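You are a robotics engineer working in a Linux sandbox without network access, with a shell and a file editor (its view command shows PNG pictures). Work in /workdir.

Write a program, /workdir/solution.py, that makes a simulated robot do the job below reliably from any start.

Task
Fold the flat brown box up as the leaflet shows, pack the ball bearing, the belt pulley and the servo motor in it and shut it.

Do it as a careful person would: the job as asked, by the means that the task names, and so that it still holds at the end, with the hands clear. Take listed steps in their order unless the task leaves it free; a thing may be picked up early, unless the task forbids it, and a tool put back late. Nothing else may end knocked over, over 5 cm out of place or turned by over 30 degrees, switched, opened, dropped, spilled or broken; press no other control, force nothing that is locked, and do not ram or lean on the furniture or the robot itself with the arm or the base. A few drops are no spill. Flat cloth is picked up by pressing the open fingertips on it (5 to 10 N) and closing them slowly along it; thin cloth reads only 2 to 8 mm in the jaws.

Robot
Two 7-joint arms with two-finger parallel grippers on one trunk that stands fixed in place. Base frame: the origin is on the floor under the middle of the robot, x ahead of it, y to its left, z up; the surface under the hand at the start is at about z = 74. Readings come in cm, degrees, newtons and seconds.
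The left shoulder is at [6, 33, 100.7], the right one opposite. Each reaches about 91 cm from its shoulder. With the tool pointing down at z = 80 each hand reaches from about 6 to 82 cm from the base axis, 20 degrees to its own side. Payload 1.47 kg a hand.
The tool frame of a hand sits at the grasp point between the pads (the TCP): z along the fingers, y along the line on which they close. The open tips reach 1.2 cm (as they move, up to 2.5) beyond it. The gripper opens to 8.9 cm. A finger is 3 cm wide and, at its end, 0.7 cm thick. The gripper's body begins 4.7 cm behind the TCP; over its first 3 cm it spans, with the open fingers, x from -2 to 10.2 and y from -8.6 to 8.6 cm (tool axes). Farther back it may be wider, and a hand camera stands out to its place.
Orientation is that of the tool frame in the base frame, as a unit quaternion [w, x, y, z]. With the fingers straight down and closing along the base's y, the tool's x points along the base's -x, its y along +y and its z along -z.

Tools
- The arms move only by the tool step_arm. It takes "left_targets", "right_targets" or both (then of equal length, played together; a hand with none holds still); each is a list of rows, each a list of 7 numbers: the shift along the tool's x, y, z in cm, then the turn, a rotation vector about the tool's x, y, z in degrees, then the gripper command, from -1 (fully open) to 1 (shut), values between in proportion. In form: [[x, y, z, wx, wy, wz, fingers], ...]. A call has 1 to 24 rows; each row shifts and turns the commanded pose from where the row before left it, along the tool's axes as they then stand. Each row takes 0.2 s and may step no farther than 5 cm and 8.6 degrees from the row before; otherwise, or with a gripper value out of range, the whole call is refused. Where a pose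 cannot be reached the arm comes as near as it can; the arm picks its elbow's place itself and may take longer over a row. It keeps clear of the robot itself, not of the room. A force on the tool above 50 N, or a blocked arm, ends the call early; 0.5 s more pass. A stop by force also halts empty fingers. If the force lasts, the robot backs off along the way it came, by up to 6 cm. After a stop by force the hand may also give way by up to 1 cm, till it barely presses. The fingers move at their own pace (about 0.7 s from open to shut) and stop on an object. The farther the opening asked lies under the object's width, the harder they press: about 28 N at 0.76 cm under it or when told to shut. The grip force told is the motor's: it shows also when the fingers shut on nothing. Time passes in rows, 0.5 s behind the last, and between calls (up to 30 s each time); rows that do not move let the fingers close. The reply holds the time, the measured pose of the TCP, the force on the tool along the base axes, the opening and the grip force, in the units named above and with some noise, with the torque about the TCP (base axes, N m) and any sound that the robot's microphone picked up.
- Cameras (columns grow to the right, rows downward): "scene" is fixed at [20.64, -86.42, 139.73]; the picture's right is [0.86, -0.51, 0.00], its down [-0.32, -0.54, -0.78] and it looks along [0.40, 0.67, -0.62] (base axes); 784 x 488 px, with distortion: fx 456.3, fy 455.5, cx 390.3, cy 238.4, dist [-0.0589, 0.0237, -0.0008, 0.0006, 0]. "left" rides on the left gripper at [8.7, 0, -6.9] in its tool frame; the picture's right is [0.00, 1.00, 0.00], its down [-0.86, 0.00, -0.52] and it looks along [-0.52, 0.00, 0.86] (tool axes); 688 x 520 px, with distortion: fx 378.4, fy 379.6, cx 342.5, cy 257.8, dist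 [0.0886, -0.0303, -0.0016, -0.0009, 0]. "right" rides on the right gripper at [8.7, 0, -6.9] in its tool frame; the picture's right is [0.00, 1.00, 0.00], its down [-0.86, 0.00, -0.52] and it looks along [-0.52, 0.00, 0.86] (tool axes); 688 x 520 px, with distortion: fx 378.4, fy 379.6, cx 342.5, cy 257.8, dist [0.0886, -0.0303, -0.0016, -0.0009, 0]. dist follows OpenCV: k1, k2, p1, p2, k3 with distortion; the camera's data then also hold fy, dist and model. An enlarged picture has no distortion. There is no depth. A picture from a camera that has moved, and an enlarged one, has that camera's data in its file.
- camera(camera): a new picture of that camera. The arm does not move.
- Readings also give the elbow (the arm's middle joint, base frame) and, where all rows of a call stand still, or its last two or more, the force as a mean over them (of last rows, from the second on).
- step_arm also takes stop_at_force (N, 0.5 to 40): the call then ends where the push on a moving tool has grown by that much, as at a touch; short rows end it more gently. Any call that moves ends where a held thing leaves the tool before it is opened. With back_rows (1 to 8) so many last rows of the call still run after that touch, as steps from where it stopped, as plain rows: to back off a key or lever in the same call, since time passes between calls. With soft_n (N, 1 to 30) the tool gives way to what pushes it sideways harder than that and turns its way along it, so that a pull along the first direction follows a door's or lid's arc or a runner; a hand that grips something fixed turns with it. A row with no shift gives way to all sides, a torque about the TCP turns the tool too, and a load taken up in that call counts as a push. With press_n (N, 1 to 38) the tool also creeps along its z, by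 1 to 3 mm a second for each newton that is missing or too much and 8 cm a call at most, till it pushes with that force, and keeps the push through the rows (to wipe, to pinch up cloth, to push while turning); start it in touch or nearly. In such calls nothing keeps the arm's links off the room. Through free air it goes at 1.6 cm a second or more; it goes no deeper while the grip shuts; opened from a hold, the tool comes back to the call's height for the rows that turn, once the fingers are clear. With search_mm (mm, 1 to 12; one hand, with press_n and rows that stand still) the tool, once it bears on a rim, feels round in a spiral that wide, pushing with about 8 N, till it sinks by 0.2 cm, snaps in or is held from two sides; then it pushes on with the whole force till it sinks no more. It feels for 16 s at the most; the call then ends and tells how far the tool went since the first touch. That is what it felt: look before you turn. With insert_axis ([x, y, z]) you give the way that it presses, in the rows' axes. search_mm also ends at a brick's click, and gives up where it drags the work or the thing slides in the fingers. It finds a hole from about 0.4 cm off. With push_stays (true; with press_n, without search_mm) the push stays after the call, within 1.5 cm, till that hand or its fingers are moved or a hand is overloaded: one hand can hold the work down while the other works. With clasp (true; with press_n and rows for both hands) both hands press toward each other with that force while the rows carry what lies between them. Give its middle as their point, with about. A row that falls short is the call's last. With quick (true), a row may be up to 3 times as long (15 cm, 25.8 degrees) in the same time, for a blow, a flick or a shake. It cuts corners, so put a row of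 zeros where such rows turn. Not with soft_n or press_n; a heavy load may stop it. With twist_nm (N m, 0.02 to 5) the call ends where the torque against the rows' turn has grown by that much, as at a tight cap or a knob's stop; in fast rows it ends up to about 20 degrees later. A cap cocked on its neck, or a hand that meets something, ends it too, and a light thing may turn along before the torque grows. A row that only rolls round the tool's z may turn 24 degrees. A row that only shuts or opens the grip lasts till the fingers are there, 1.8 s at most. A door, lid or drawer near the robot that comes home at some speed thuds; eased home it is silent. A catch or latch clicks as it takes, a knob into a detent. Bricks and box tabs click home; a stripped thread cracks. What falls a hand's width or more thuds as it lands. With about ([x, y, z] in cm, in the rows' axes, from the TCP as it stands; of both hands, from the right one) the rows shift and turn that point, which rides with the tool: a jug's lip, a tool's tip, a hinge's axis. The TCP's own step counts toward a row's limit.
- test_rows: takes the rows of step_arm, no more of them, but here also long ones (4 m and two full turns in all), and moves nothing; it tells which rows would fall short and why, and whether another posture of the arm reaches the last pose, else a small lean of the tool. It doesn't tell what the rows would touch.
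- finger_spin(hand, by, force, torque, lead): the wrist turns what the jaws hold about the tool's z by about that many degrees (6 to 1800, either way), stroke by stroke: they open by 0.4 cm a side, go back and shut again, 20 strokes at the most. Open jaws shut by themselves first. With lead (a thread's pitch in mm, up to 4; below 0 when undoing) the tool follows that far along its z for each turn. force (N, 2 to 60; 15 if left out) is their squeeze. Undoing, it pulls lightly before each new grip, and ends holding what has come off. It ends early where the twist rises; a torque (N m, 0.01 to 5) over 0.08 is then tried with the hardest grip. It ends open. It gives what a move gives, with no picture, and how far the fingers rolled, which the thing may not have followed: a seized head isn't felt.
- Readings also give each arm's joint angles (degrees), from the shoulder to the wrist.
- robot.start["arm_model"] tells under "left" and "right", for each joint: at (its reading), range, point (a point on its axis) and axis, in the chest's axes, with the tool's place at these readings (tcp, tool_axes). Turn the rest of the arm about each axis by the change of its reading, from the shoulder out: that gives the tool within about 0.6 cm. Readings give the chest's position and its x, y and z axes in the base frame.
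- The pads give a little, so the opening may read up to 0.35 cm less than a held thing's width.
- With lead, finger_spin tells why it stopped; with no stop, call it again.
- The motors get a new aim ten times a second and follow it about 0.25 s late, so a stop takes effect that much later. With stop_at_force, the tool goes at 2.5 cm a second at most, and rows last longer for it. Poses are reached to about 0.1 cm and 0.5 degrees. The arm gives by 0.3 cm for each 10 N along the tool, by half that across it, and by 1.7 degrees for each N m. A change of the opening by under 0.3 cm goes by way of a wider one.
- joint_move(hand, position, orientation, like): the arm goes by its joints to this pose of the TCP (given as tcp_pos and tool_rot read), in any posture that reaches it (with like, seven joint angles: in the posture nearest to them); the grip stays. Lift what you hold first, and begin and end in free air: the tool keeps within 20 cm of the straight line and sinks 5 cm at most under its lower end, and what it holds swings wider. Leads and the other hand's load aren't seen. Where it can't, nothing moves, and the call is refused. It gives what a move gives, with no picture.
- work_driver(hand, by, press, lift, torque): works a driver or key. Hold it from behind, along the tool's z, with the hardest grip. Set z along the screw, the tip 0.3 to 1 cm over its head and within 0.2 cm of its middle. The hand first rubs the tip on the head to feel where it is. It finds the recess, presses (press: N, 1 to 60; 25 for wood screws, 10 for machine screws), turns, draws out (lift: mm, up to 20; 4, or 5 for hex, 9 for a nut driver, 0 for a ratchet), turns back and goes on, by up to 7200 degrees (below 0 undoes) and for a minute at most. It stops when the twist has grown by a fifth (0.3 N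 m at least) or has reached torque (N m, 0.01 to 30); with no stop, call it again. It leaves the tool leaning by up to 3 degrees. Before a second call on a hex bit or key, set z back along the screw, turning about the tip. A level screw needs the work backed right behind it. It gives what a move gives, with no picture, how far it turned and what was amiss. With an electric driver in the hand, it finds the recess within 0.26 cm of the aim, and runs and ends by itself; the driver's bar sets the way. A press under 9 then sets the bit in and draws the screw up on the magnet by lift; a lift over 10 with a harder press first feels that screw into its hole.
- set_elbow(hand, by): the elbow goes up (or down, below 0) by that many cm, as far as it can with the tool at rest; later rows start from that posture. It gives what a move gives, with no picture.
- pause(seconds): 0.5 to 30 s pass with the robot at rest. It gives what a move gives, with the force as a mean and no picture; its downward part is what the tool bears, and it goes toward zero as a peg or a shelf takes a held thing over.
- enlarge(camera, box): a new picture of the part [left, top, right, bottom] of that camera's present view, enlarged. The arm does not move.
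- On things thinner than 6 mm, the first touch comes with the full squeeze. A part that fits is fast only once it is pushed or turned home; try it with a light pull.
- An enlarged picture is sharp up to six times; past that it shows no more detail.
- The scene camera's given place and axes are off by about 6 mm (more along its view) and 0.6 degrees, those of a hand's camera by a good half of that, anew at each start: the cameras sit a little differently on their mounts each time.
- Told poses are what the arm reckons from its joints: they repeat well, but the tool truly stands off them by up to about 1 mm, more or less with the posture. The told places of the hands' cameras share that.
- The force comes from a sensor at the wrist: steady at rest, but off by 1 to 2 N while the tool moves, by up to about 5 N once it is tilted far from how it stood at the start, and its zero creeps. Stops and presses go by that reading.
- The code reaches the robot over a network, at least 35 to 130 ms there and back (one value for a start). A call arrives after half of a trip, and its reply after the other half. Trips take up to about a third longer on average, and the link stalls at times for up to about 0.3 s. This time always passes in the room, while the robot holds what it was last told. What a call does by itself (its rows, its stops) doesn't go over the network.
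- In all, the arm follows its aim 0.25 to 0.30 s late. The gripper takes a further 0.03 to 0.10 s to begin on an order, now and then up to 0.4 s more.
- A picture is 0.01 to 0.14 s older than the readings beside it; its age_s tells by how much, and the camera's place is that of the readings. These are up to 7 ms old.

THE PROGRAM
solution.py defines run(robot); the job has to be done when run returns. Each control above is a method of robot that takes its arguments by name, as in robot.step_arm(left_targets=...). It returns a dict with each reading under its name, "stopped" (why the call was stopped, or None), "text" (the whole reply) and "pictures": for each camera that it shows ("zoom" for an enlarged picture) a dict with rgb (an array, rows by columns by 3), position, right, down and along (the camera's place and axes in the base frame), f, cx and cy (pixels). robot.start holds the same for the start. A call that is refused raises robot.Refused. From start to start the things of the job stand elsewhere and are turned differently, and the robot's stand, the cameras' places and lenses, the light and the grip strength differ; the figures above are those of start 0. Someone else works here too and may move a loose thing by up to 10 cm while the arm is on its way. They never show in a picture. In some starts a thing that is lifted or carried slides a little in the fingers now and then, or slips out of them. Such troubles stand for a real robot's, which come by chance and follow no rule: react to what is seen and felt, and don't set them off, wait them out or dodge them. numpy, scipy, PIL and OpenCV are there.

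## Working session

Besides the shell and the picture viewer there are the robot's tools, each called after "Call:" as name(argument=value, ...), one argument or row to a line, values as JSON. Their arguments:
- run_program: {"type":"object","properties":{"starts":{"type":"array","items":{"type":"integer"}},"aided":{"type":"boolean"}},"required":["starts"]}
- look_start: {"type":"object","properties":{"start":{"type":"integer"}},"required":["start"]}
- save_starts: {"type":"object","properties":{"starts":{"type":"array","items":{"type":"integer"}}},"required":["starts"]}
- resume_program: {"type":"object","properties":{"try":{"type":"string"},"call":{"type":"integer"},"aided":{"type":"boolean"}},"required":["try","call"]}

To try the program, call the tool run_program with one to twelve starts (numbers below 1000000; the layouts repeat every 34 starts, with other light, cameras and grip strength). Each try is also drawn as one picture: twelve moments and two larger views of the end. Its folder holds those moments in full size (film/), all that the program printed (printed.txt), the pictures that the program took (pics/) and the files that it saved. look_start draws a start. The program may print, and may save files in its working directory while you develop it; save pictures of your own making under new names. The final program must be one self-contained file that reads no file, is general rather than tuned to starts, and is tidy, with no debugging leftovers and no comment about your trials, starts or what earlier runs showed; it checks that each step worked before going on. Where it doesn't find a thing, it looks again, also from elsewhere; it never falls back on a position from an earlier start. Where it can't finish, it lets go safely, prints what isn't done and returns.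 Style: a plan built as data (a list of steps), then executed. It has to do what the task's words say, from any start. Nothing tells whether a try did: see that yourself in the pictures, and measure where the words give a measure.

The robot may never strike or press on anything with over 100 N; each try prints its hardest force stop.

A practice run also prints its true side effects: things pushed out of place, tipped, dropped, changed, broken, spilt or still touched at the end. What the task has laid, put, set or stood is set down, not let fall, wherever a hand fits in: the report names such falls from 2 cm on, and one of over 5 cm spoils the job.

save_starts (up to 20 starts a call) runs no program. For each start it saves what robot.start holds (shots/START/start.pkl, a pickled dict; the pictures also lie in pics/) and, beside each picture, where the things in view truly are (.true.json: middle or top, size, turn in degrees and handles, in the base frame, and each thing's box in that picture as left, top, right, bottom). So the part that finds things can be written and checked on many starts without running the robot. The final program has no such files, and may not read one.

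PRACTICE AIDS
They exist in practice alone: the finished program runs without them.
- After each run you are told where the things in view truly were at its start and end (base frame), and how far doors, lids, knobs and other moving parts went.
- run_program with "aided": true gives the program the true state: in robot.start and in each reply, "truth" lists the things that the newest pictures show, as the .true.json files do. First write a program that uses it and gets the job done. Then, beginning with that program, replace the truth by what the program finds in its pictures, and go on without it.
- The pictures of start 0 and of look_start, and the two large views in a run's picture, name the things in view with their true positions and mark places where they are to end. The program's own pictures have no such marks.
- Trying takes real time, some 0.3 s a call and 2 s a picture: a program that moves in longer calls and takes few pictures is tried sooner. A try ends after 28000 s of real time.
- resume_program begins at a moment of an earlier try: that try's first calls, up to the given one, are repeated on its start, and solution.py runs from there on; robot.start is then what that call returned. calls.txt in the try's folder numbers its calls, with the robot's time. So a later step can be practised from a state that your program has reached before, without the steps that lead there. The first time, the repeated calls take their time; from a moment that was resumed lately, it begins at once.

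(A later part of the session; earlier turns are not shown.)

```bash
cd /workdir; cat src/c_fold.py
```

```text
FLAT = 15  # degrees up to which a panel is too low for a finger to get under it
# The angle at which each panel comes to rest once it has been folded, and the least that will do.
FOLDED = {"near side": (73, 58), "far side": (73, 58), **{name: (80, 62) for name in PANELS if "ear" in name.split()},
          "front wall": (43, 32), "back wall": (26, 12), "near wing": (90, 72), "far wing": (90, 72), "flap": (55, 35)}


def stands(box, name):
    return box.folds[name] >= FOLDED[name][1]


def between(keys, counts):
    """Rows of numbers that run evenly from each key to the next."""
    keys = np.array(keys, float)
    return [first + share * (last - first) for first, last, count in zip(keys, keys[1:], counts)
            for share in np.linspace(0, 1, count + 1)[1:]]


def land(job, hand, point, rot, height=10):
    """Sets the shut fingers down on the card."""
    aim = job.box.aim([*point, CARD], rot)
    job.arms.travel(hand, aim.raised(1.0), height)
    touched = job.arms.touch(hand, aim.raised(-0.9))
    if touched is None:
        raise Failed("the card isn't under the fingers")
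    return touched


def hold(job, hand, point, rot, force, pull=(0, 0, 0), height=10):
    """Holds the card down, straining by `pull` against what the other hand is about to do."""
    land(job, hand, point, rot, height)
    job.arms.press(hand, force, job.box.rot @ pull)


def let_go(job, hand, opening=3.0):
    aim = job.arms.here(hand).opened(opening)
    job.arms.move({hand: [aim] * 3 + [aim.raised(9)]}, step=2.5, free=True)


def drag_blank(job):
    """Draws the flat blank toward the work place with one fingertip, which slips over it by about two fifths of the way."""
    box = job.box
    way = job.place.origin - box.origin
    way *= min(1.0, 12 / np.linalg.norm(way)) / 0.6
    start = np.array([0, -7, 0]) - 0.2 * way @ box.rot
    hand, idle = sorted(HANDS, key=lambda hand: np.linalg.norm(box.world(start) - SHOULDERS[hand]))
    azimuth = bearing_of(box.world(start) - SHOULDERS[hand]) - box.yaw
    rest(job, idle)
    touched = land(job, hand, start[:2], down(azimuth, 25, azimuth + 180))
    job.arms.press(hand, 8)
    job.arms.move({hand: touched.shifted(way)}, step=0.9, press_n=8, insert_axis=[float(v) for v in touched.rot.T @ -UP])
    job.arms.rise(hand, 10)
    job.box = Box(*(box.origin + 0.6 * way)[:2], box.yaw, box.folds)


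def stands_at(box, place):
    return np.linalg.norm(box.origin - place.origin) < 2.0 and abs(box.yaw - place.yaw) < 5


def on_the_way(box, place):
    """Poses in short steps from where the box stands to a place."""
    count = int(max(np.linalg.norm(place.origin - box.origin), abs(place.yaw - box.yaw) / 2)) + 2
    return [Box(*row, box.folds) for row in np.linspace([*box.origin[:2], box.yaw], [*place.origin[:2], place.yaw], count)]


def carry_box(job, side, place):
    """Takes a raised side between the jaws and slides the box by it."""
    lean = turn([0, 1, 0], side * np.clip(77 - job.box.folds[f"{SIDES[side]} side"], 0, 15))
    poses = on_the_way(job.box, place)
    path = min(([pose.aim([side * HALF_X, 0, CARD / 2] + lean @ [0, -3, WALL - 2.0], lean @ down(yaw)) for pose in poses]
                for yaw in (-90, 90)), key=lambda path: max(abs(wrist_bend("right", aim)) for aim in path))
    job.arms.travel("right", path[0].opened(5), job.headroom)
    job.arms.move({"right": path[:1] * 4})
    if not 0.1 < job.arms.width("right") < 0.8:
        raise Failed("the side isn't between the jaws")
    job.arms.move({"right": path})
    job.box = poses[-1]
    let_go(job, "right", 4)


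class Crease:
    """A crease that lies on the table, with the panel beyond it, as met by the narrow side of the shut fingers."""

    def __init__(self, box, hinge, outward, length, yaw=None):
        self.box, self.hinge, self.out, self.length = box, np.array([*hinge, 0.0]), heading(outward), length
        self.along, self.rot = heading(outward + 90), down(outward if yaw is None else yaw)

    def aim(self, out, height, along=0.0):
        return self.box.aim(self.hinge + (out + PAD) * self.out + along * self.along + height * UP, self.rot)

    def out_of(self, aim):
        return (self.box.local(aim.tip) - self.hinge) @ self.out - PAD

    def on_panel(self, angle, overlap, along=0.0):
        """The fingers against the outside of the panel, reaching `overlap` down from its edge."""
        c, s = np.cos(np.radians(angle)), np.sin(np.radians(angle))
        if angle <= 90:
            return self.aim(self.length * c + CARD / 2 * s, max(0.2, CARD / 2 * (1 - c) + self.length * s - overlap), along)
        return self.aim((self.length - overlap) * c + CARD / 2 * s, CARD / 2 * (1 - c) + (self.length - overlap) * s, along)


def feel_edge(job, hand, crease):
    """Finds a flat panel's edge by touch and corrects the crease's place. Returns the height at which to push on it."""
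    arms, edge = job.arms, crease.length
    arms.travel(hand, crease.aim(edge + 0.8, 0.6), 3)
    on_table = arms.touch(hand, crease.aim(edge + 0.8, -0.4))
    table = on_table.tip[2] - TABLE if on_table else -0.05
    arms.move({hand: [crease.aim(edge + 0.8, table + 0.3), crease.aim(edge + 0.8, table + 0.1)]})
    touched = arms.touch(hand, crease.aim(edge - 0.8, table + 0.1), force=4, step=0.1)
    if touched is None:
        raise Failed("the edge of the card isn't there")
    crease.hinge += (crease.out_of(touched) - edge) * crease.out
    if not on_table:  # the panel overhangs the table, and the fingers may reach lower
        arms.move({hand: crease.aim(edge + 0.25, 0.2)})
        on_table = arms.touch(hand, crease.aim(edge + 0.25, -0.6))
        table = on_table.tip[2] - TABLE if on_table else -0.5
    return table


def lift_edge(job, hand, crease, push, top, release=True):
    """Pushes on the edge of a flat panel and carries it up by friction. Returns whether it came along."""
    arms, edge = job.arms, crease.length
    out = job.box.rot @ crease.out
    table = feel_edge(job, hand, crease)
    sunk = table - 0.1 - 0.02 * push * out @ outward(hand, arms.here(hand))
    bite = push / 25
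    arms.move({hand: [crease.aim(edge + 0.2, table + 0.05)] + [crease.aim(edge + 0.15, table - 0.08)] * 2
               + [crease.aim(edge - bite / 2, (table - 0.1 + sunk) / 2)] + [crease.aim(edge - bite, sunk)] * 3})
    bite += np.clip((push - arms.force(hand) @ out) / 15, 0, 0.8)
    arms.move({hand: [crease.aim(edge - bite, sunk)] * 3})
    for first in range(0, top, 12):
        angles = np.radians(first + np.array([4, 8, 12, 12, 12]))
        arms.move({hand: [crease.aim((edge - bite) * np.cos(a), sunk + (edge - bite) * np.sin(a)) for a in angles]})
        felt = arms.force(hand) @ (out * np.cos(angles[-1]) + UP * np.sin(angles[-1]))
        if felt < 2.5:
            break
        bite += np.clip((push - felt) / 20, -0.3, 0.3)
    if release:
        high = arms.here(hand).tip[2] - TABLE
        arms.move({hand: [crease.aim(edge + 1.1, high), crease.aim(edge + 1.1, 0.3)]}, step=1.0, free=True)
    return felt >= 2.5


def start_fold(job, hand, crease, push, top=48):
    """Gives a flat panel a first bend, so that a finger fits under its edge."""
    if not any(lift_edge(job, hand, crease, push * share, top) for share in (1.0, 1.15, 0.85)):
        raise Failed("the panel didn't come up")


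def sweep(job, hand, crease, peak, slide=0.0):
    """Pushes a lifted panel over to `peak` degrees, sliding along it away from the other hand, and lets it come back."""
    out = job.box.rot @ crease.out
    path = [crease.on_panel(a, np.interp(a, [10, 60], [0.7, 1.2]), np.interp(a, [60, 120], [0, slide]))
            .shifted(-np.interp(a, [35, 75], [0.7, 0]) * out) for a in np.linspace(10, peak, 22)]
    job.arms.move({hand: path[:1] + path + path[-1:]})
    back = [crease.on_panel(a, 1.2, slide) for a in np.arange(min(peak, 180) - 13, 60, -15)]
    job.arms.move({hand: back + [back[-1].raised(7)]}, free=True)


Roles = namedtuple("Roles", "worker holder crease slide point rot")


def roles_for_side(box, side):
    """Which hand folds a side and which holds the floor, so that both reach and the arms stay apart; None if they can't."""
    way, choices = 0 if side > 0 else 180, []
    for worker, holder, flip in (("right", "left", 1), ("left", "right", -1)):
        azimuth = bearing_of(box.world([side * 16, 0, 0]) - SHOULDERS[worker]) - box.yaw
        crease = Crease(box, [side * HALF_X, 0], way, WALL, azimuth + np.clip((way - azimuth + 180) % 360 - 180, -160, 160))
        roles = Roles(worker, holder, crease, -5 * side * flip, (-0.25 - 1.25 * side, 2.5 * flip), down(20 * flip, 20, 110 * flip))
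        holding = box.aim([*roles.point, 0], roles.rot)
        working = crease.aim(WALL + 0.8, 0), crease.on_panel(153, 1.2, roles.slide)
        gap = min(arm_gap({worker: aim, holder: holding}) for aim in working)
        if gap > 12 and in_reach(holder, holding) and all(in_reach(worker, aim) for aim in working):
            choices.append((min(gap, 14), worker == "right", roles))
    return max(choices)[2] if choices else None


def fold_side(job, side):
    arms, roles = job.arms, roles_for_side(job.box, side)
    if roles is None:
        raise Failed("the side is out of reach")
    if roles.holder == "right":
        arms.travel("right", job.box.aim([0, -14, 12], roles.rot))
    arms.travel(roles.worker, roles.crease.aim(WALL + 0.8, 3))
    hold(job, roles.holder, roles.point, roles.rot, 33, 0.75 * roles.crease.out)
    if job.box.folds[f"{SIDES[side]} side"] < FLAT:
        start_fold(job, roles.worker, roles.crease, 16)
    sweep(job, roles.worker, roles.crease, 153, roles.slide)
    arms.rise(roles.holder, 10)


def fold_ear(job, hand, side, end):
    """Takes an ear by its top edge and rolls it round its crease, far enough for it to spring back to square."""
    arms, box, name = job.arms, job.box, f"{SIDES[side]} {ENDS[end]} ear"
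    lean = turn([0, 1, 0], 5 * side)
    foot = np.array([side * HALF_X, end * EAR_Y, CARD / 2])

    def at(angle, opening=0.0, height=WALL - 1.7):
        roll = lean @ turn(UP, side * end * angle)
        return box.aim(foot + roll @ [0, end * 4.2, height], roll @ down(-90 * side * end), opening)

    if stands(box, name):
        return
    first = max(0.0, box.folds[name])
    arms.travel(hand, at(first, 5))
    arms.move({hand: [at(first)] * 4})
    if not 0.1 < arms.width(hand) < 0.8:
        raise Failed("the ear isn't between the jaws")
    arms.move({hand: [at(angle) for angle in np.linspace(first, 152, 20)] + [at(152)] * 2})
    arms.move({hand: [at(angle) for angle in np.linspace(152, 82, 10)] + [at(82, 2)] * 3 + [at(82, 2, 12)]}, step=2.5, free=True)


def fold_ears(job):
    job.arms.travel("right", job.box.aim([5, -14, 12], down(0)))
    hold(job, "left", [-3, 12.5], down(20, 25, 110), 10)
    for side, end in ((1, 1), (1, -1), (-1, -1)):
        fold_ear(job, "right", side, end)
    hold(job, "right", [2, -5], down(0, 25, -90), 10)
    job.arms.rise("left", 10)
    fold_ear(job, "left", -1, 1)
    job.arms.rise("right", 12)


def lift_front(job):
    arms, box = job.arms, job.box
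    arms.travel("left", box.aim([0, 21, 10], down(90)))
    hold(job, "right", [0, -3], down(0, 28, -90), 26, [0, 0.4, 0])
    if box.folds["front wall"] + box.folds["wall top"] < FLAT:
        start_fold(job, "left", Crease(box, [0, HALF_Y + WALL], 90, 5.74), 10.5, 60)
    sweep(job, "left", Crease(box, [0, HALF_Y], 90, 11.05), 116)
    arms.rise("right", 11)


# The way of the finger that rolls the front in: rows to get there, its tip's x, y and z, the opening, the lean and the yaw.
ROLL_WAY = [(0, -4.9, 18.0, 5.2, 8.6, 0, 90), (2, -4.9, 16.0, 5.2, 8.6, 0, 90), (5, -4.9, 12.3, 7.4, 8.6, 20, 90),
            (6, -4.9, 7.0, 8.2, 8.6, 28, 90), (3, -2.5, 7.0, 8.2, 8.6, 28, 90), (3, -2.4, 5.4, 7.3, 8.6, 25, 90),
            (3, -2.5, 4.4, 6.3, 8.6, 23, 90), (4, -2.9, 4.1, 5.0, 8.6, 22, 90), (3, -5.5, 4.0, 4.8, 8.6, 22, 90),
            (6, -5.5, 3.6, 4.8, 8.6, 24, 45), (6, -5.5, 3.9, 4.8, 8.6, 25, 0), (7, -5.5, 4.6, 4.5, 5.1, 30, 0),
            (2, -5.5, 5.1, 3.9, 4.4, 28, 0), (2, -5.5, 5.4, 2.7, 3.8, 20, 0), (2, -5.5, 5.6, 1.6, 3.5, 10, 0),
            (2, -5.5, 5.8, 0.5, 3.3, 0, 0)]


def roll_front(job):
    """One finger rolls the front wall over the ears while the other keeps the near side upright, then backs the wall."""
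    arms, box = job.arms, job.box

    def at(x, y, z, opening, lean, yaw):
        rot = down(yaw, lean, yaw + 90)
        return box.aim([x, y + PAD * np.sin(np.radians(yaw)), z] - rot[:, 1] * opening / 2, rot, opening)

    def astride(lean, opening=0.0, height=0.7, y=8.2):
        return box.aim([-5.5, y, height], down(0, lean, 90), opening)

    latched = arms.clicks + 2
    far_side = box.aim([HALF_X, -2, 2.2], down(-90))
    arms.travel("right", far_side.opened(5).shifted(box.rot @ [0.7, 0, 0]))
    arms.move({"right": [far_side] * 5})
    arms.travel("left", at(*ROLL_WAY[0][1:]), 13)
    for (_, *last), (count, *following) in zip(ROLL_WAY, ROLL_WAY[1:]):
        arms.move({"left": [at(*row) for row in between([last, following], [count])]})
    arms.move({"left": [astride(0, 2.5, 0.6, 7.7)] * 2 + [astride(0, 1.5, 0.6, 8.0)] * 2 + [astride(0)] * 4})
    for _ in range(3):
        if arms.clicks >= latched:
            break
        arms.move({"left": [astride(lean, 0, 0.7 + lean / 30) for lean in (3, 6, 9, 12, 12)]})
        arms.move({"left": [astride(lean) for lean in (8, 4, 0, -4, -4, 0, 0)]})
    arms.move({"left": [astride(0, 3)] * 3 + [astride(0, 3, 7.5)] + [astride(0, 0, 7.5)] * 2}, free=True)
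    for x in (0, 9):
        if arms.clicks < latched:
            arms.move({"left": astride(0, 0, 7.5).shifted(box.rot @ [x, 0, 0])})
            arms.touch("left", astride(0, 0, 4.5).shifted(box.rot @ [x, 0, 0]), force=6)
            arms.rise("left", 2)
    arms.rise("left", 6)
    let_go(job, "right")


def raise_back(job):
    """Creases the back wall, by tipping the tray up while the right hand holds the lid on the table."""
    arms, box = job.arms, job.box
    crease = Crease(box, [0, -HALF_Y], 90, 2 * HALF_Y + CARD / 2)
    arms.travel("left", crease.aim(crease.length + 0.8, 8))
    hold(job, "right", [0, -27], down(0, 30, -90), 20, [0, 0.3, 0])
    if not lift_edge(job, "left", crease, 7, 24, release=False):
        raise Failed("the tray didn't come up")
    up = [crease.on_panel(a, np.interp(a, [24, 50], [0.3, 1.2])).shifted(box.rot @ [0, np.interp(a, [24, 50], [-0.3, 0]), 0])
          for a in np.linspace(26, 88, 16)]
    arms.move({"left": up + up[-1:] * 2})
    arms.move({"left": [crease.on_panel(a, 1.2) for a in np.linspace(85, 15, 13)]})


# For each panel on the lid: its crease's middle, the way out from it and its length; how hard to push, how far to fold and slide.
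LID_PANELS = {"near wing": (([-9.68, -21.5], 180, 4.42), 14, 185, 4.5),
              "flap": (([0, -30.24], -90, 4.46), 16, 115, 0),
              "far wing": (([9.68, -21.5], 0, 4.42), 14, 185, -4.5)}


def crease_lid(job):
    arms, box = job.arms, job.box
    if not stands(box, "back wall"):
        raise_back(job)
    land(job, "left", [0, -18.5], down(20, 30, 115), 16)
    arms.rise("right", 8)
    for name, (place, push, peak, slide) in LID_PANELS.items():
        if not stands(box, name):
            crease = Crease(box, *place)
            round_holder = [box.aim([-15, -38, 12], down(0))] if name == "near wing" else []
            for aim in round_holder + [crease.aim(crease.length + 0.8, 3)]:
                arms.travel("right", aim)
            arms.press("left", 30, box.rot @ crease.out * 0.65)
            if box.folds[name] < FLAT:
                start_fold(job, "right", crease, push)
            sweep(job, "right", crease, peak, slide)
            arms.press("left", 30)
            for aim in round_holder:
                arms.travel("right", aim)
    arms.rise("right", 10)
    arms.rise("left", 10, step=0.8)


def level_tray(job):
    """The lid can just balance the tipped-up tray; a stroke along the front wall's way brings that down."""
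    job.arms.travel("left", job.box.aim([0, 3.9, 16], down(90)), 16)
    job.arms.move({"left": [job.box.aim(point, down(90)) for point in ([0, 3.9, 13], [0, 6.2, 9.5], [0, 7.5, 7.5])]},
                  step=0.6, free=True, stop_at_force=8)


def shut_lid(job):
    arms, box = job.arms, job.box
    hinge = np.array([0, -HALF_Y, 5.46])

    def on_lid(back, lid, reach):
        swung = turn([1, 0, 0], -back - lid)
        point = [0, -HALF_Y, CARD / 2] + turn([1, 0, 0], -back) @ [0, -5.31, 0] + swung @ [0, -reach, -CARD / 2]
        rot = down(-90, 35, -90)
        side = 1 if back + lid < 145 else -1
        return box.aim(point + side * PAD * (rot[:, 0] - swung[:, 1]), rot)

    def at_flap(slope):
        edge = hinge + turn([1, 0, 0], 26) @ [0, 16.28, 0] + turn([1, 0, 0], -slope) @ [0, 4.5, 0]
        return box.aim([0, edge[1] + 0.15 + PAD, max(6.0, edge[2] - 2.0)], down(90))

    stop = box.aim([0, 8.9, 5.7], down(90, 20, 90))
    arms.travel("left", stop.raised(0.8))
    arms.touch("left", stop.raised(-0.6))
    arms.press("left", 8)
    arms.travel("right", on_lid(14, 0, 12.7).shifted(box.rot @ [0, -6, 0]), 18)
    keys = [(14, 0, 12.7), (90, 0, 12.7), (90, 20, 12), (90, 48, 7), (90, 52, 7)]
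    arms.move({"right": [on_lid(*row) for row in keys[:1] + between(keys, [14, 5, 8, 1])]})
    arms.rise("left", 3)
    arms.move({"left": box.aim([0, 14.5, 8.5], down(90))})
    arms.move({"right": [on_lid(90, lid, 7) for lid in np.linspace(52, 64, 5)]})
    arms.move({"left": [at_flap(slope) for slope in np.linspace(15, 76, 12)]})
    arms.move({"right": [on_lid(90, lid, 7) for lid in np.linspace(64, 86, 9)]})
    arms.move({"left": [box.aim([0, 10.5, 6.6], down(90)), box.aim([0, 10.5, 11], down(90))]})
    arms.rise("right", 10)
    arms.travel("right", box.aim([0, -22, 16], down(-90)))
    arms.move({"left": [box.aim([0, 5.5, 11], down(90))]})
    arms.touch("left", box.aim([0, 5.5, 5.3], down(90)), force=12, step=0.4)
    arms.rise("left", 8)
```

```bash
cd /workdir; cat src/b_sight.py
```

```text
# The blank, in its own frame: x across it, y from the middle of the floor toward the front wall.
CARD = 0.3
HALF_X, HALF_Y, WALL = 10.15, 8.65, 5.32
EAR_Y = 8.33
SIDES = {-1: "near", 1: "far"}
ENDS = {-1: "back", 1: "front"}


def both_ways(half):
    return half + [(-x, y) for x, y in reversed(half)]


def cut_blank():
    """Each panel's parent and outline. The outline's last and first corner lie on its crease."""
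    panels = {
        "floor": (None, both_ways([(HALF_X, -HALF_Y), (HALF_X, 8.75)])),
        "front wall": ("floor", both_ways([(10.25, 8.75), (10.25, 14.05)])),
        "wall top": ("front wall", both_ways([(9.9, 14.05), (9.9, 14.75)])),
        "inner wall": ("wall top", both_ways([(9.85, 14.75), (9.53, 19.82)])),
        "back wall": ("floor", both_ways([(10.15, -HALF_Y), (10.15, -13.96)])),
        "lid": ("back wall", both_ways([(9.68, -13.96), (9.68, -30.24)])),
        "flap": ("lid", both_ways([(9.25, -30.24), (8.05, -34.7)]))}
    for side, name in SIDES.items():
        wing = [(9.68, -14.5), (11.05, -15.05), (12.55, -16.4), (14.18, -19.3), (14.18, -27.85), (9.68, -29.65)]
        wall = [(HALF_X, -EAR_Y), (HALF_X + WALL, -EAR_Y), (HALF_X + WALL, EAR_Y), (HALF_X, EAR_Y)]
        ear = [(10.4, EAR_Y), (10.4, 14.32), (14.3, 14.32), (15.28, 12.3), (15.28, EAR_Y)]
        panels[f"{name} wing"] = "lid", [(side * x, y) for x, y in wing]
        panels[f"{name} side"] = "floor", [(side * x, y) for x, y in wall]
        for end, place in ENDS.items():
            panels[f"{name} {place} ear"] = f"{name} side", [(side * x, end * y) for x, y in ear]
    return {name: hinged(parent, np.array([(x, y, CARD / 2) for x, y in outline])) for name, (parent, outline) in panels.items()}


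def hinged(parent, outline):
    """A panel with the axis about which it folds up."""
    axis = outline[0] - outline[-1]
    return parent, outline, axis * np.sign(np.cross(axis, outline[1] - outline[0])[2])


def rim_weights(corners):
    own, following = np.eye(corners), np.roll(np.eye(corners), -1, 0)
    rim = np.linspace(0.92 * own + 0.08 * following, 0.08 * own + 0.92 * following, RIM_COUNT, axis=1).reshape(-1, corners)
    return rim, 0.9 * rim + 0.1 / corners


PANELS = cut_blank()
RIM_COUNT = 10
RIM = {name: rim_weights(len(outline)) for name, (_, outline, _) in PANELS.items()}
Rim = namedtuple("Rim", "index normals ends share")


class Box:
    """Where the box stands, and by how much each panel is folded up."""

    def __init__(self, x, y, yaw, folds=()):
        self.origin, self.yaw, self.rot = np.array([x, y, TABLE]), yaw, turn(UP, yaw)
        self.folds = {**dict.fromkeys(PANELS, 0.0), **dict(folds)}

    def world(self, points):
        return self.origin + np.asarray(points, float) @ self.rot.T

    def local(self, points):
        return (np.asarray(points, float) - self.origin) @ self.rot

    def aim(self, point, rot, opening=0.0):
        return Aim(self.world(point), self.rot @ rot, opening)

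    def folded(self, folds):
        return Box(*self.origin[:2], self.yaw, {**self.folds, **folds})

    def slabs(self):
        """Each panel's outline as it stands, once on either face of the card."""
        frames, slabs = {None: (self.rot, self.origin)}, {}
        for name, (parent, outline, axis) in PANELS.items():
            fold, (rot, shift) = turn(axis, self.folds[name]), frames[parent]
            frames[name] = rot, shift = rot @ fold, rot @ (outline[0] - fold @ outline[0]) + shift
            slabs[name] = (outline + [[CARD / 2 * UP], [-CARD / 2 * UP]]) @ rot.T + shift
        return slabs


class Grid:
    """A raster on the table: rows run along x, columns along y."""

    def __init__(self, low, high, cell):
        self.low, self.cell = np.array(low, float), cell
        x, y = np.meshgrid(*(np.arange(first, last, cell) for first, last in zip(low, high)), indexing="ij")
        self.points = np.stack([x, y, np.full_like(x, TABLE)], -1)

    def peak(self, scores):
        index = np.unravel_index(np.argmax(scores), scores.shape)
        return self.points[index], scores[index]


DESK = Grid((10, -75), (96, 52), 0.5)
CAMERA_PLACE, CAMERA_AXIS = np.array([8.7, 0, -6.9]), np.array([-0.52, 0, 0.86])  # in the tool's axes
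MOUNT_DOUBT = np.array([0.35, 0.35, 0.35, 0.35, 0.35, 0.35])  # cm and degrees by which a camera may sit off its told place
FINGER_IN_VIEW = np.array([(0.19, 0.6), (0.29, 0.6), (0.5, 0.9), (0.5, 1), (0.23, 1), (0.17, 0.72)])


class Camera:
    """What is known of a hand's camera: how it sits on its mount, and in what colour it shows the table's wood."""

    def __init__(self):
        self.mount, self.wood, self.calibrated = np.zeros(6), None, False


class View:
    """An undistorted picture from a hand's camera, taken with the jaws wide open.

    `tint` holds how red, how yellow and how light each pixel is, measured from the wood; `card` runs from -1 (no) to 1 (yes)."""

    def __init__(self, picture, camera):
        self.told, self.mount = picture, camera.mount
        self.lens = np.array([[picture["f"], 0, picture["cx"]], [0, picture["fy"], picture["cy"]], [0, 0, 1]])
        height, width = picture["rgb"].shape[:2]
        clear = np.ones((height, width), np.float32)
        for side in (-1, 1):
            cv2.fillPoly(clear, [np.int32((FINGER_IN_VIEW * [side, 1] + [0.5, 0]) * [width, height])], 0)
        rgb, clear = (cv2.undistort(layer, self.lens, np.array(picture["dist"], float)) for layer in (np.float32(picture["rgb"]), clear))
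        self.clear = np.float32(cv2.erode(clear, np.ones((3, 3))) > 0.99)
        red, green, blue = cv2.split(np.log(cv2.GaussianBlur(rgb, (0, 0), 0.7) + 4))
        tint = np.dstack([red - green, green - blue, green])
        if camera.wood is None:
            light = tint[(self.clear > 0) & (green > np.median(green))]
            warm = light[light[:, 1] > np.percentile(light[:, 1], 80) - 0.12]
            camera.wood = np.median(warm[warm[:, 2] > np.percentile(warm[:, 2], 75)], 0)
        self.tint = tint - camera.wood
        self.card = np.clip(np.minimum(self.tint[..., 0] / 0.04 - 1, 2 * (self.tint[..., 2] + 1.9)), -1, 1) * self.clear

    def eye(self, mount=None):
        """Place and axes of the camera, corrected by a shift and a turn in its own axes."""
        mount = self.mount if mount is None else mount
        axes = np.array([self.told[key] for key in ("right", "down", "along")], float).T
        return self.told["position"] + axes @ mount[:3], axes @ cv2.Rodrigues(np.radians(mount[3:]))[0]

    def project(self, points, mount=None):
        """Column and row at which points show."""
        position, axes = self.eye(mount)
        rays = (points - position) @ axes @ self.lens.T
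        return rays[..., :2] / np.maximum(rays[..., 2:], 0.1)

    def from_above(self, layer, grid, height=0.0):
        """One of the picture's layers, laid onto a level plane over the table."""
        return sample(layer, self.project(grid.points + height * UP))

    def silhouette(self, box):
        return painted([self.project(slab) for slab in box.slabs().values()], self.card.shape)


def sample(layer, pixels):
    return cv2.remap(layer, np.float32(pixels), None, cv2.INTER_LINEAR)


def painted(shapes, size):
    """A mask of convex shapes."""
    mask = np.zeros(size, np.uint8)
    for corners in shapes:
        cv2.fillConvexPoly(mask, cv2.convexHull(np.int32(np.round(corners.reshape(-1, 2) * 16))), 1, shift=4)
    return mask


def bare_table(views):
    """Where the raster shows wood or card, rather than the floor, paper or other things."""
    votes = 0
    for view in views:
        _, yellowness, lightness = cv2.split(cv2.blur(view.tint, (5, 5)))
        warm = (yellowness > -0.05) & (lightness > -0.55)
        votes = votes + view.from_above(np.where(warm, view.clear, -view.clear), DESK)
    _, labels, sizes, _ = cv2.connectedComponentsWithStats(np.uint8(votes > 0), connectivity=4)
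    return labels == 1 + np.argmax(sizes[1:, cv2.CC_STAT_AREA])


def locate(views, box, yaws):
    """Searches the whole table for the shape that the box, as it is folded, covers in the pictures."""
    cards, half = [view.from_above(view.card, DESK) for view in views], 100

    def agreement(view, card, slabs):
        eye = view.eye()[0]
        shadows = [eye + (slab - eye) * (eye[2] - TABLE) / (eye[2] - slab[..., 2:]) for slab in slabs]
        shape = painted([(shadow - box.origin)[..., 1::-1] / DESK.cell + half for shadow in shadows], (2 * half + 1,) * 2)
        return cv2.filter2D(card, -1, np.float32(2.0 * shape - cv2.dilate(shape, np.ones((9, 9)))), borderType=cv2.BORDER_CONSTANT)

    found = []
    for yaw in yaws:
        slabs = Box(*box.origin[:2], yaw, box.folds).slabs().values()
        at, score = DESK.peak(sum(agreement(view, card, slabs) for view, card in zip(views, cards)))
        found.append((score, *at[:2], yaw))
    return Box(*max(found)[1:], box.folds)


def scan_folds(views, box, expected):
    """Tries each panel in question at all angles. Where the pictures can't tell, it keeps to the expected one."""
    def merit(box):
        covered = sum(cv2.mean(view.card, mask)[0] * cv2.countNonZero(mask) for view in views for mask in [view.silhouette(box)])
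        return covered - 3 * sum(abs(box.folds[name] - angle) for name, angle in expected.items())

    def scanned(box, names):
        for name in names:
            box = max((box.folded({name: angle}) for angle in (box.folds[name], *range(-12, 115, 6))), key=merit)
        return box

    names = [name for name in PANELS if name in expected]
    return scanned(max(scanned(box.folded(expected), names), scanned(box, names[::-1]), key=merit), names)


def rim_points(box):
    """Points along the edges of all panels, on either face, and for each a point a little further inside its panel."""
    slabs = box.slabs()
    points, inner = (np.concatenate([RIM[name][layer] @ slabs[name] for name in PANELS], 1) for layer in (0, 1))
    return points, inner.mean(0)


def measure_rim(view, box, reach):
    """Follows the box's outline in a picture. Returns which rim points show, their normals, and where the card truly ends."""
    points, inner = rim_points(box)
    pixels = view.project(points)
    along = np.gradient(pixels.mean(0).reshape(-1, RIM_COUNT, 2), axis=1).reshape(-1, 2)
    normals = along[:, ::-1] * [1, -1] / (np.linalg.norm(along, axis=1, keepdims=True) + 1e-9)
    normals *= np.sign(np.sum(normals * (pixels.mean(0) - view.project(inner)), 1, keepdims=True))
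    face = np.argmax(np.sum(pixels * normals, -1), 0)
    pixels = pixels[face, np.arange(len(face))]
    across = pixels[:, None] + np.arange(-reach, reach + 1)[:, None] * normals[:, None]
    card, clear, model = (sample(np.float32(layer), across) for layer in (view.card, view.clear, view.silhouette(box)))
    shown = (clear.min(1) > 0.99) & (model[:, reach + 2:].max(1) < 0.5) & (model[:, :reach - 1].min(1) > 0.5)
    found = shown & (card[:, :2].mean(1) > 0.3) & (card[:, -2:].mean(1) < -0.3)
    ends = np.sum(pixels * normals, 1) + card.sum(1) / 2
    return Rim((face[found], np.flatnonzero(found)), normals[found], ends[found], found.sum() / max(shown.sum(), 1))


def adjust(views, box, calibrate=False):
    """Fits the box's pose and folds to its outline in the pictures, and if asked the camera's mount as well."""
    names, mount = list(PANELS)[1:], views[0].mount
    start = state = np.array([*box.origin[:2], box.yaw, *(box.folds[name] for name in names), *mount])
    doubt = np.array([10, 10, 20, *(6 if box.folds[name] else 1 for name in names), *MOUNT_DOUBT * (1 if calibrate else 1e-3)])

    def boxed(state):
        return Box(*state[:3], zip(names, state[3:-6]))

    def misses(state, rims):
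        points = rim_points(boxed(state))[0]
        return np.concatenate([np.sum(view.project(points[rim.index], state[-6:]) * rim.normals, 1) - rim.ends
                               for view, rim in zip(views, rims)])

    for reach in (10, 10, 7, 5, 5):
        rims = [measure_rim(view, boxed(state), reach) for view in views]
        miss = misses(state, rims)
        slopes = np.stack([misses(state + 0.01 * step, rims) - miss for step in np.diag(doubt)], 1) / 0.01
        weighted = slopes.T * 0.2 / (1 + (4 * miss / reach) ** 2)
        state = state - doubt * np.linalg.solve(weighted @ slopes + np.eye(len(state)), weighted @ miss + (state - start) / doubt)
        mount[:] = state[-6:]
    return boxed(state), np.mean([measure_rim(view, boxed(state), 10).share for view in views]) * (len(miss) > 30)


def find_box(views, box, expected, spread):
    """Fits the box to the pictures, within `spread` degrees of its last heading. Also tells what share of its outline agrees."""
    standing = {name: angle for name, angle in box.folds.items() if abs(angle) > 10}
    placed, _ = adjust(views, locate(views, box.folded(expected), box.yaw + np.arange(-spread, spread + 1, 2.0)))
    return adjust(views, scan_folds(views, Box(*placed.origin[:2], placed.yaw, standing), {**standing, **expected}))


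Part = namedtuple("Part", "at yaw seen", defaults=[True])
PART_TOP, PART_CELL = 1.8, 0.2
PATCH_X, PATCH_Y = np.mgrid[-20:21, -20:21] * PART_CELL


def ring(inner, outer):
    return abs(np.hypot(PATCH_X, PATCH_Y) - (inner + outer) / 2) <= (outer - inner) / 2


def block(half_width, low, high):
    return (abs(PATCH_X) <= half_width) & (PATCH_Y >= low) & (PATCH_Y <= high)


# How each part looks from above: patches in its own axes, the colour of each, and how much it counts.
LOOKS = {"ball bearing": [(ring(1.3, 1.95), "red", 1), (ring(0, 1.2), "no red", 1), (ring(2.1, 2.9), "no red", 1)],
         "belt pulley": [(ring(0, 0.3), "hole", 0.3), (ring(0.6, 2.1), "grey", 2), (ring(2.4, 3.2), "no grey", 2)],
         "servo motor": [(block(1.9, -2.1, 1.5), "blue or grey", 1), (block(1.9, 0.5, 1.5), "blue", 1.5), (block(1.5, -1.5, 0.3), "grey", 0.1),
                         (block(2.9, -2.9, 2.3) & ~block(2.1, -2.1, 1.5) & ~block(2.9, 0.5, 1.1), "warm", 1)]}


def colours(view, grid):
    """The share that each colour has in each cell of a raster at the height of the parts' tops."""
    redness, yellowness, lightness = cv2.split(view.from_above(view.tint, grid, PART_TOP))
    red, blue, cold, hole = (np.clip(0.5 + excess, 0, 1) for excess in (
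        (redness - 0.3) / 0.2, (-0.38 - yellowness) / 0.15, (-0.075 - yellowness) / 0.05,
        (cv2.medianBlur(cv2.blur(lightness, (5, 5)), 5) - lightness - 0.2) / 0.3))
    grey = cold * (1 - blue) * (1 - red) * (lightness > -0.9)
    layers = {"red": red, "no red": 1 - red, "blue": blue, "grey": grey, "no grey": 1 - grey, "blue or grey": blue + grey,
              "warm": (1 - cold) * (1 - red), "hole": hole}
    clear = view.from_above(view.clear, grid, PART_TOP)
    return {name: layer * clear for name, layer in layers.items()}


def best_match(layers, grid, name):
    """Where, and turned how, a part's look agrees best with the colours, and how well."""
    matches = []
    for yaw in range(0, 360, 5) if name == "servo motor" else [0]:
        agreement, spin = 1.0, cv2.getRotationMatrix2D((len(PATCH_X) // 2,) * 2, yaw, 1)
        for patch, colour, weight in LOOKS[name]:
            kernel = cv2.warpAffine(np.float32(patch), spin, patch.shape)
            agreement = agreement * np.maximum(cv2.filter2D(layers[colour], -1, kernel / kernel.sum()), 1e-3) ** weight
        at, score = grid.peak(agreement)
        matches.append((score, Part(at, yaw)))
    return max(matches, key=lambda match: match[0])


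def find_parts(views, middle, radius):
    """The parts that show round a point in any of the pictures."""
    grid = Grid(np.subtract(middle[:2], radius), np.add(middle[:2], radius), PART_CELL)
    seen, parts = [colours(view, grid) for view in views], {}
    for name in LOOKS:
        score, part = max((best_match(layers, grid, name) for layers in seen), key=lambda match: match[0])
        if score > 0.3:
            parts[name] = part
    return parts
```

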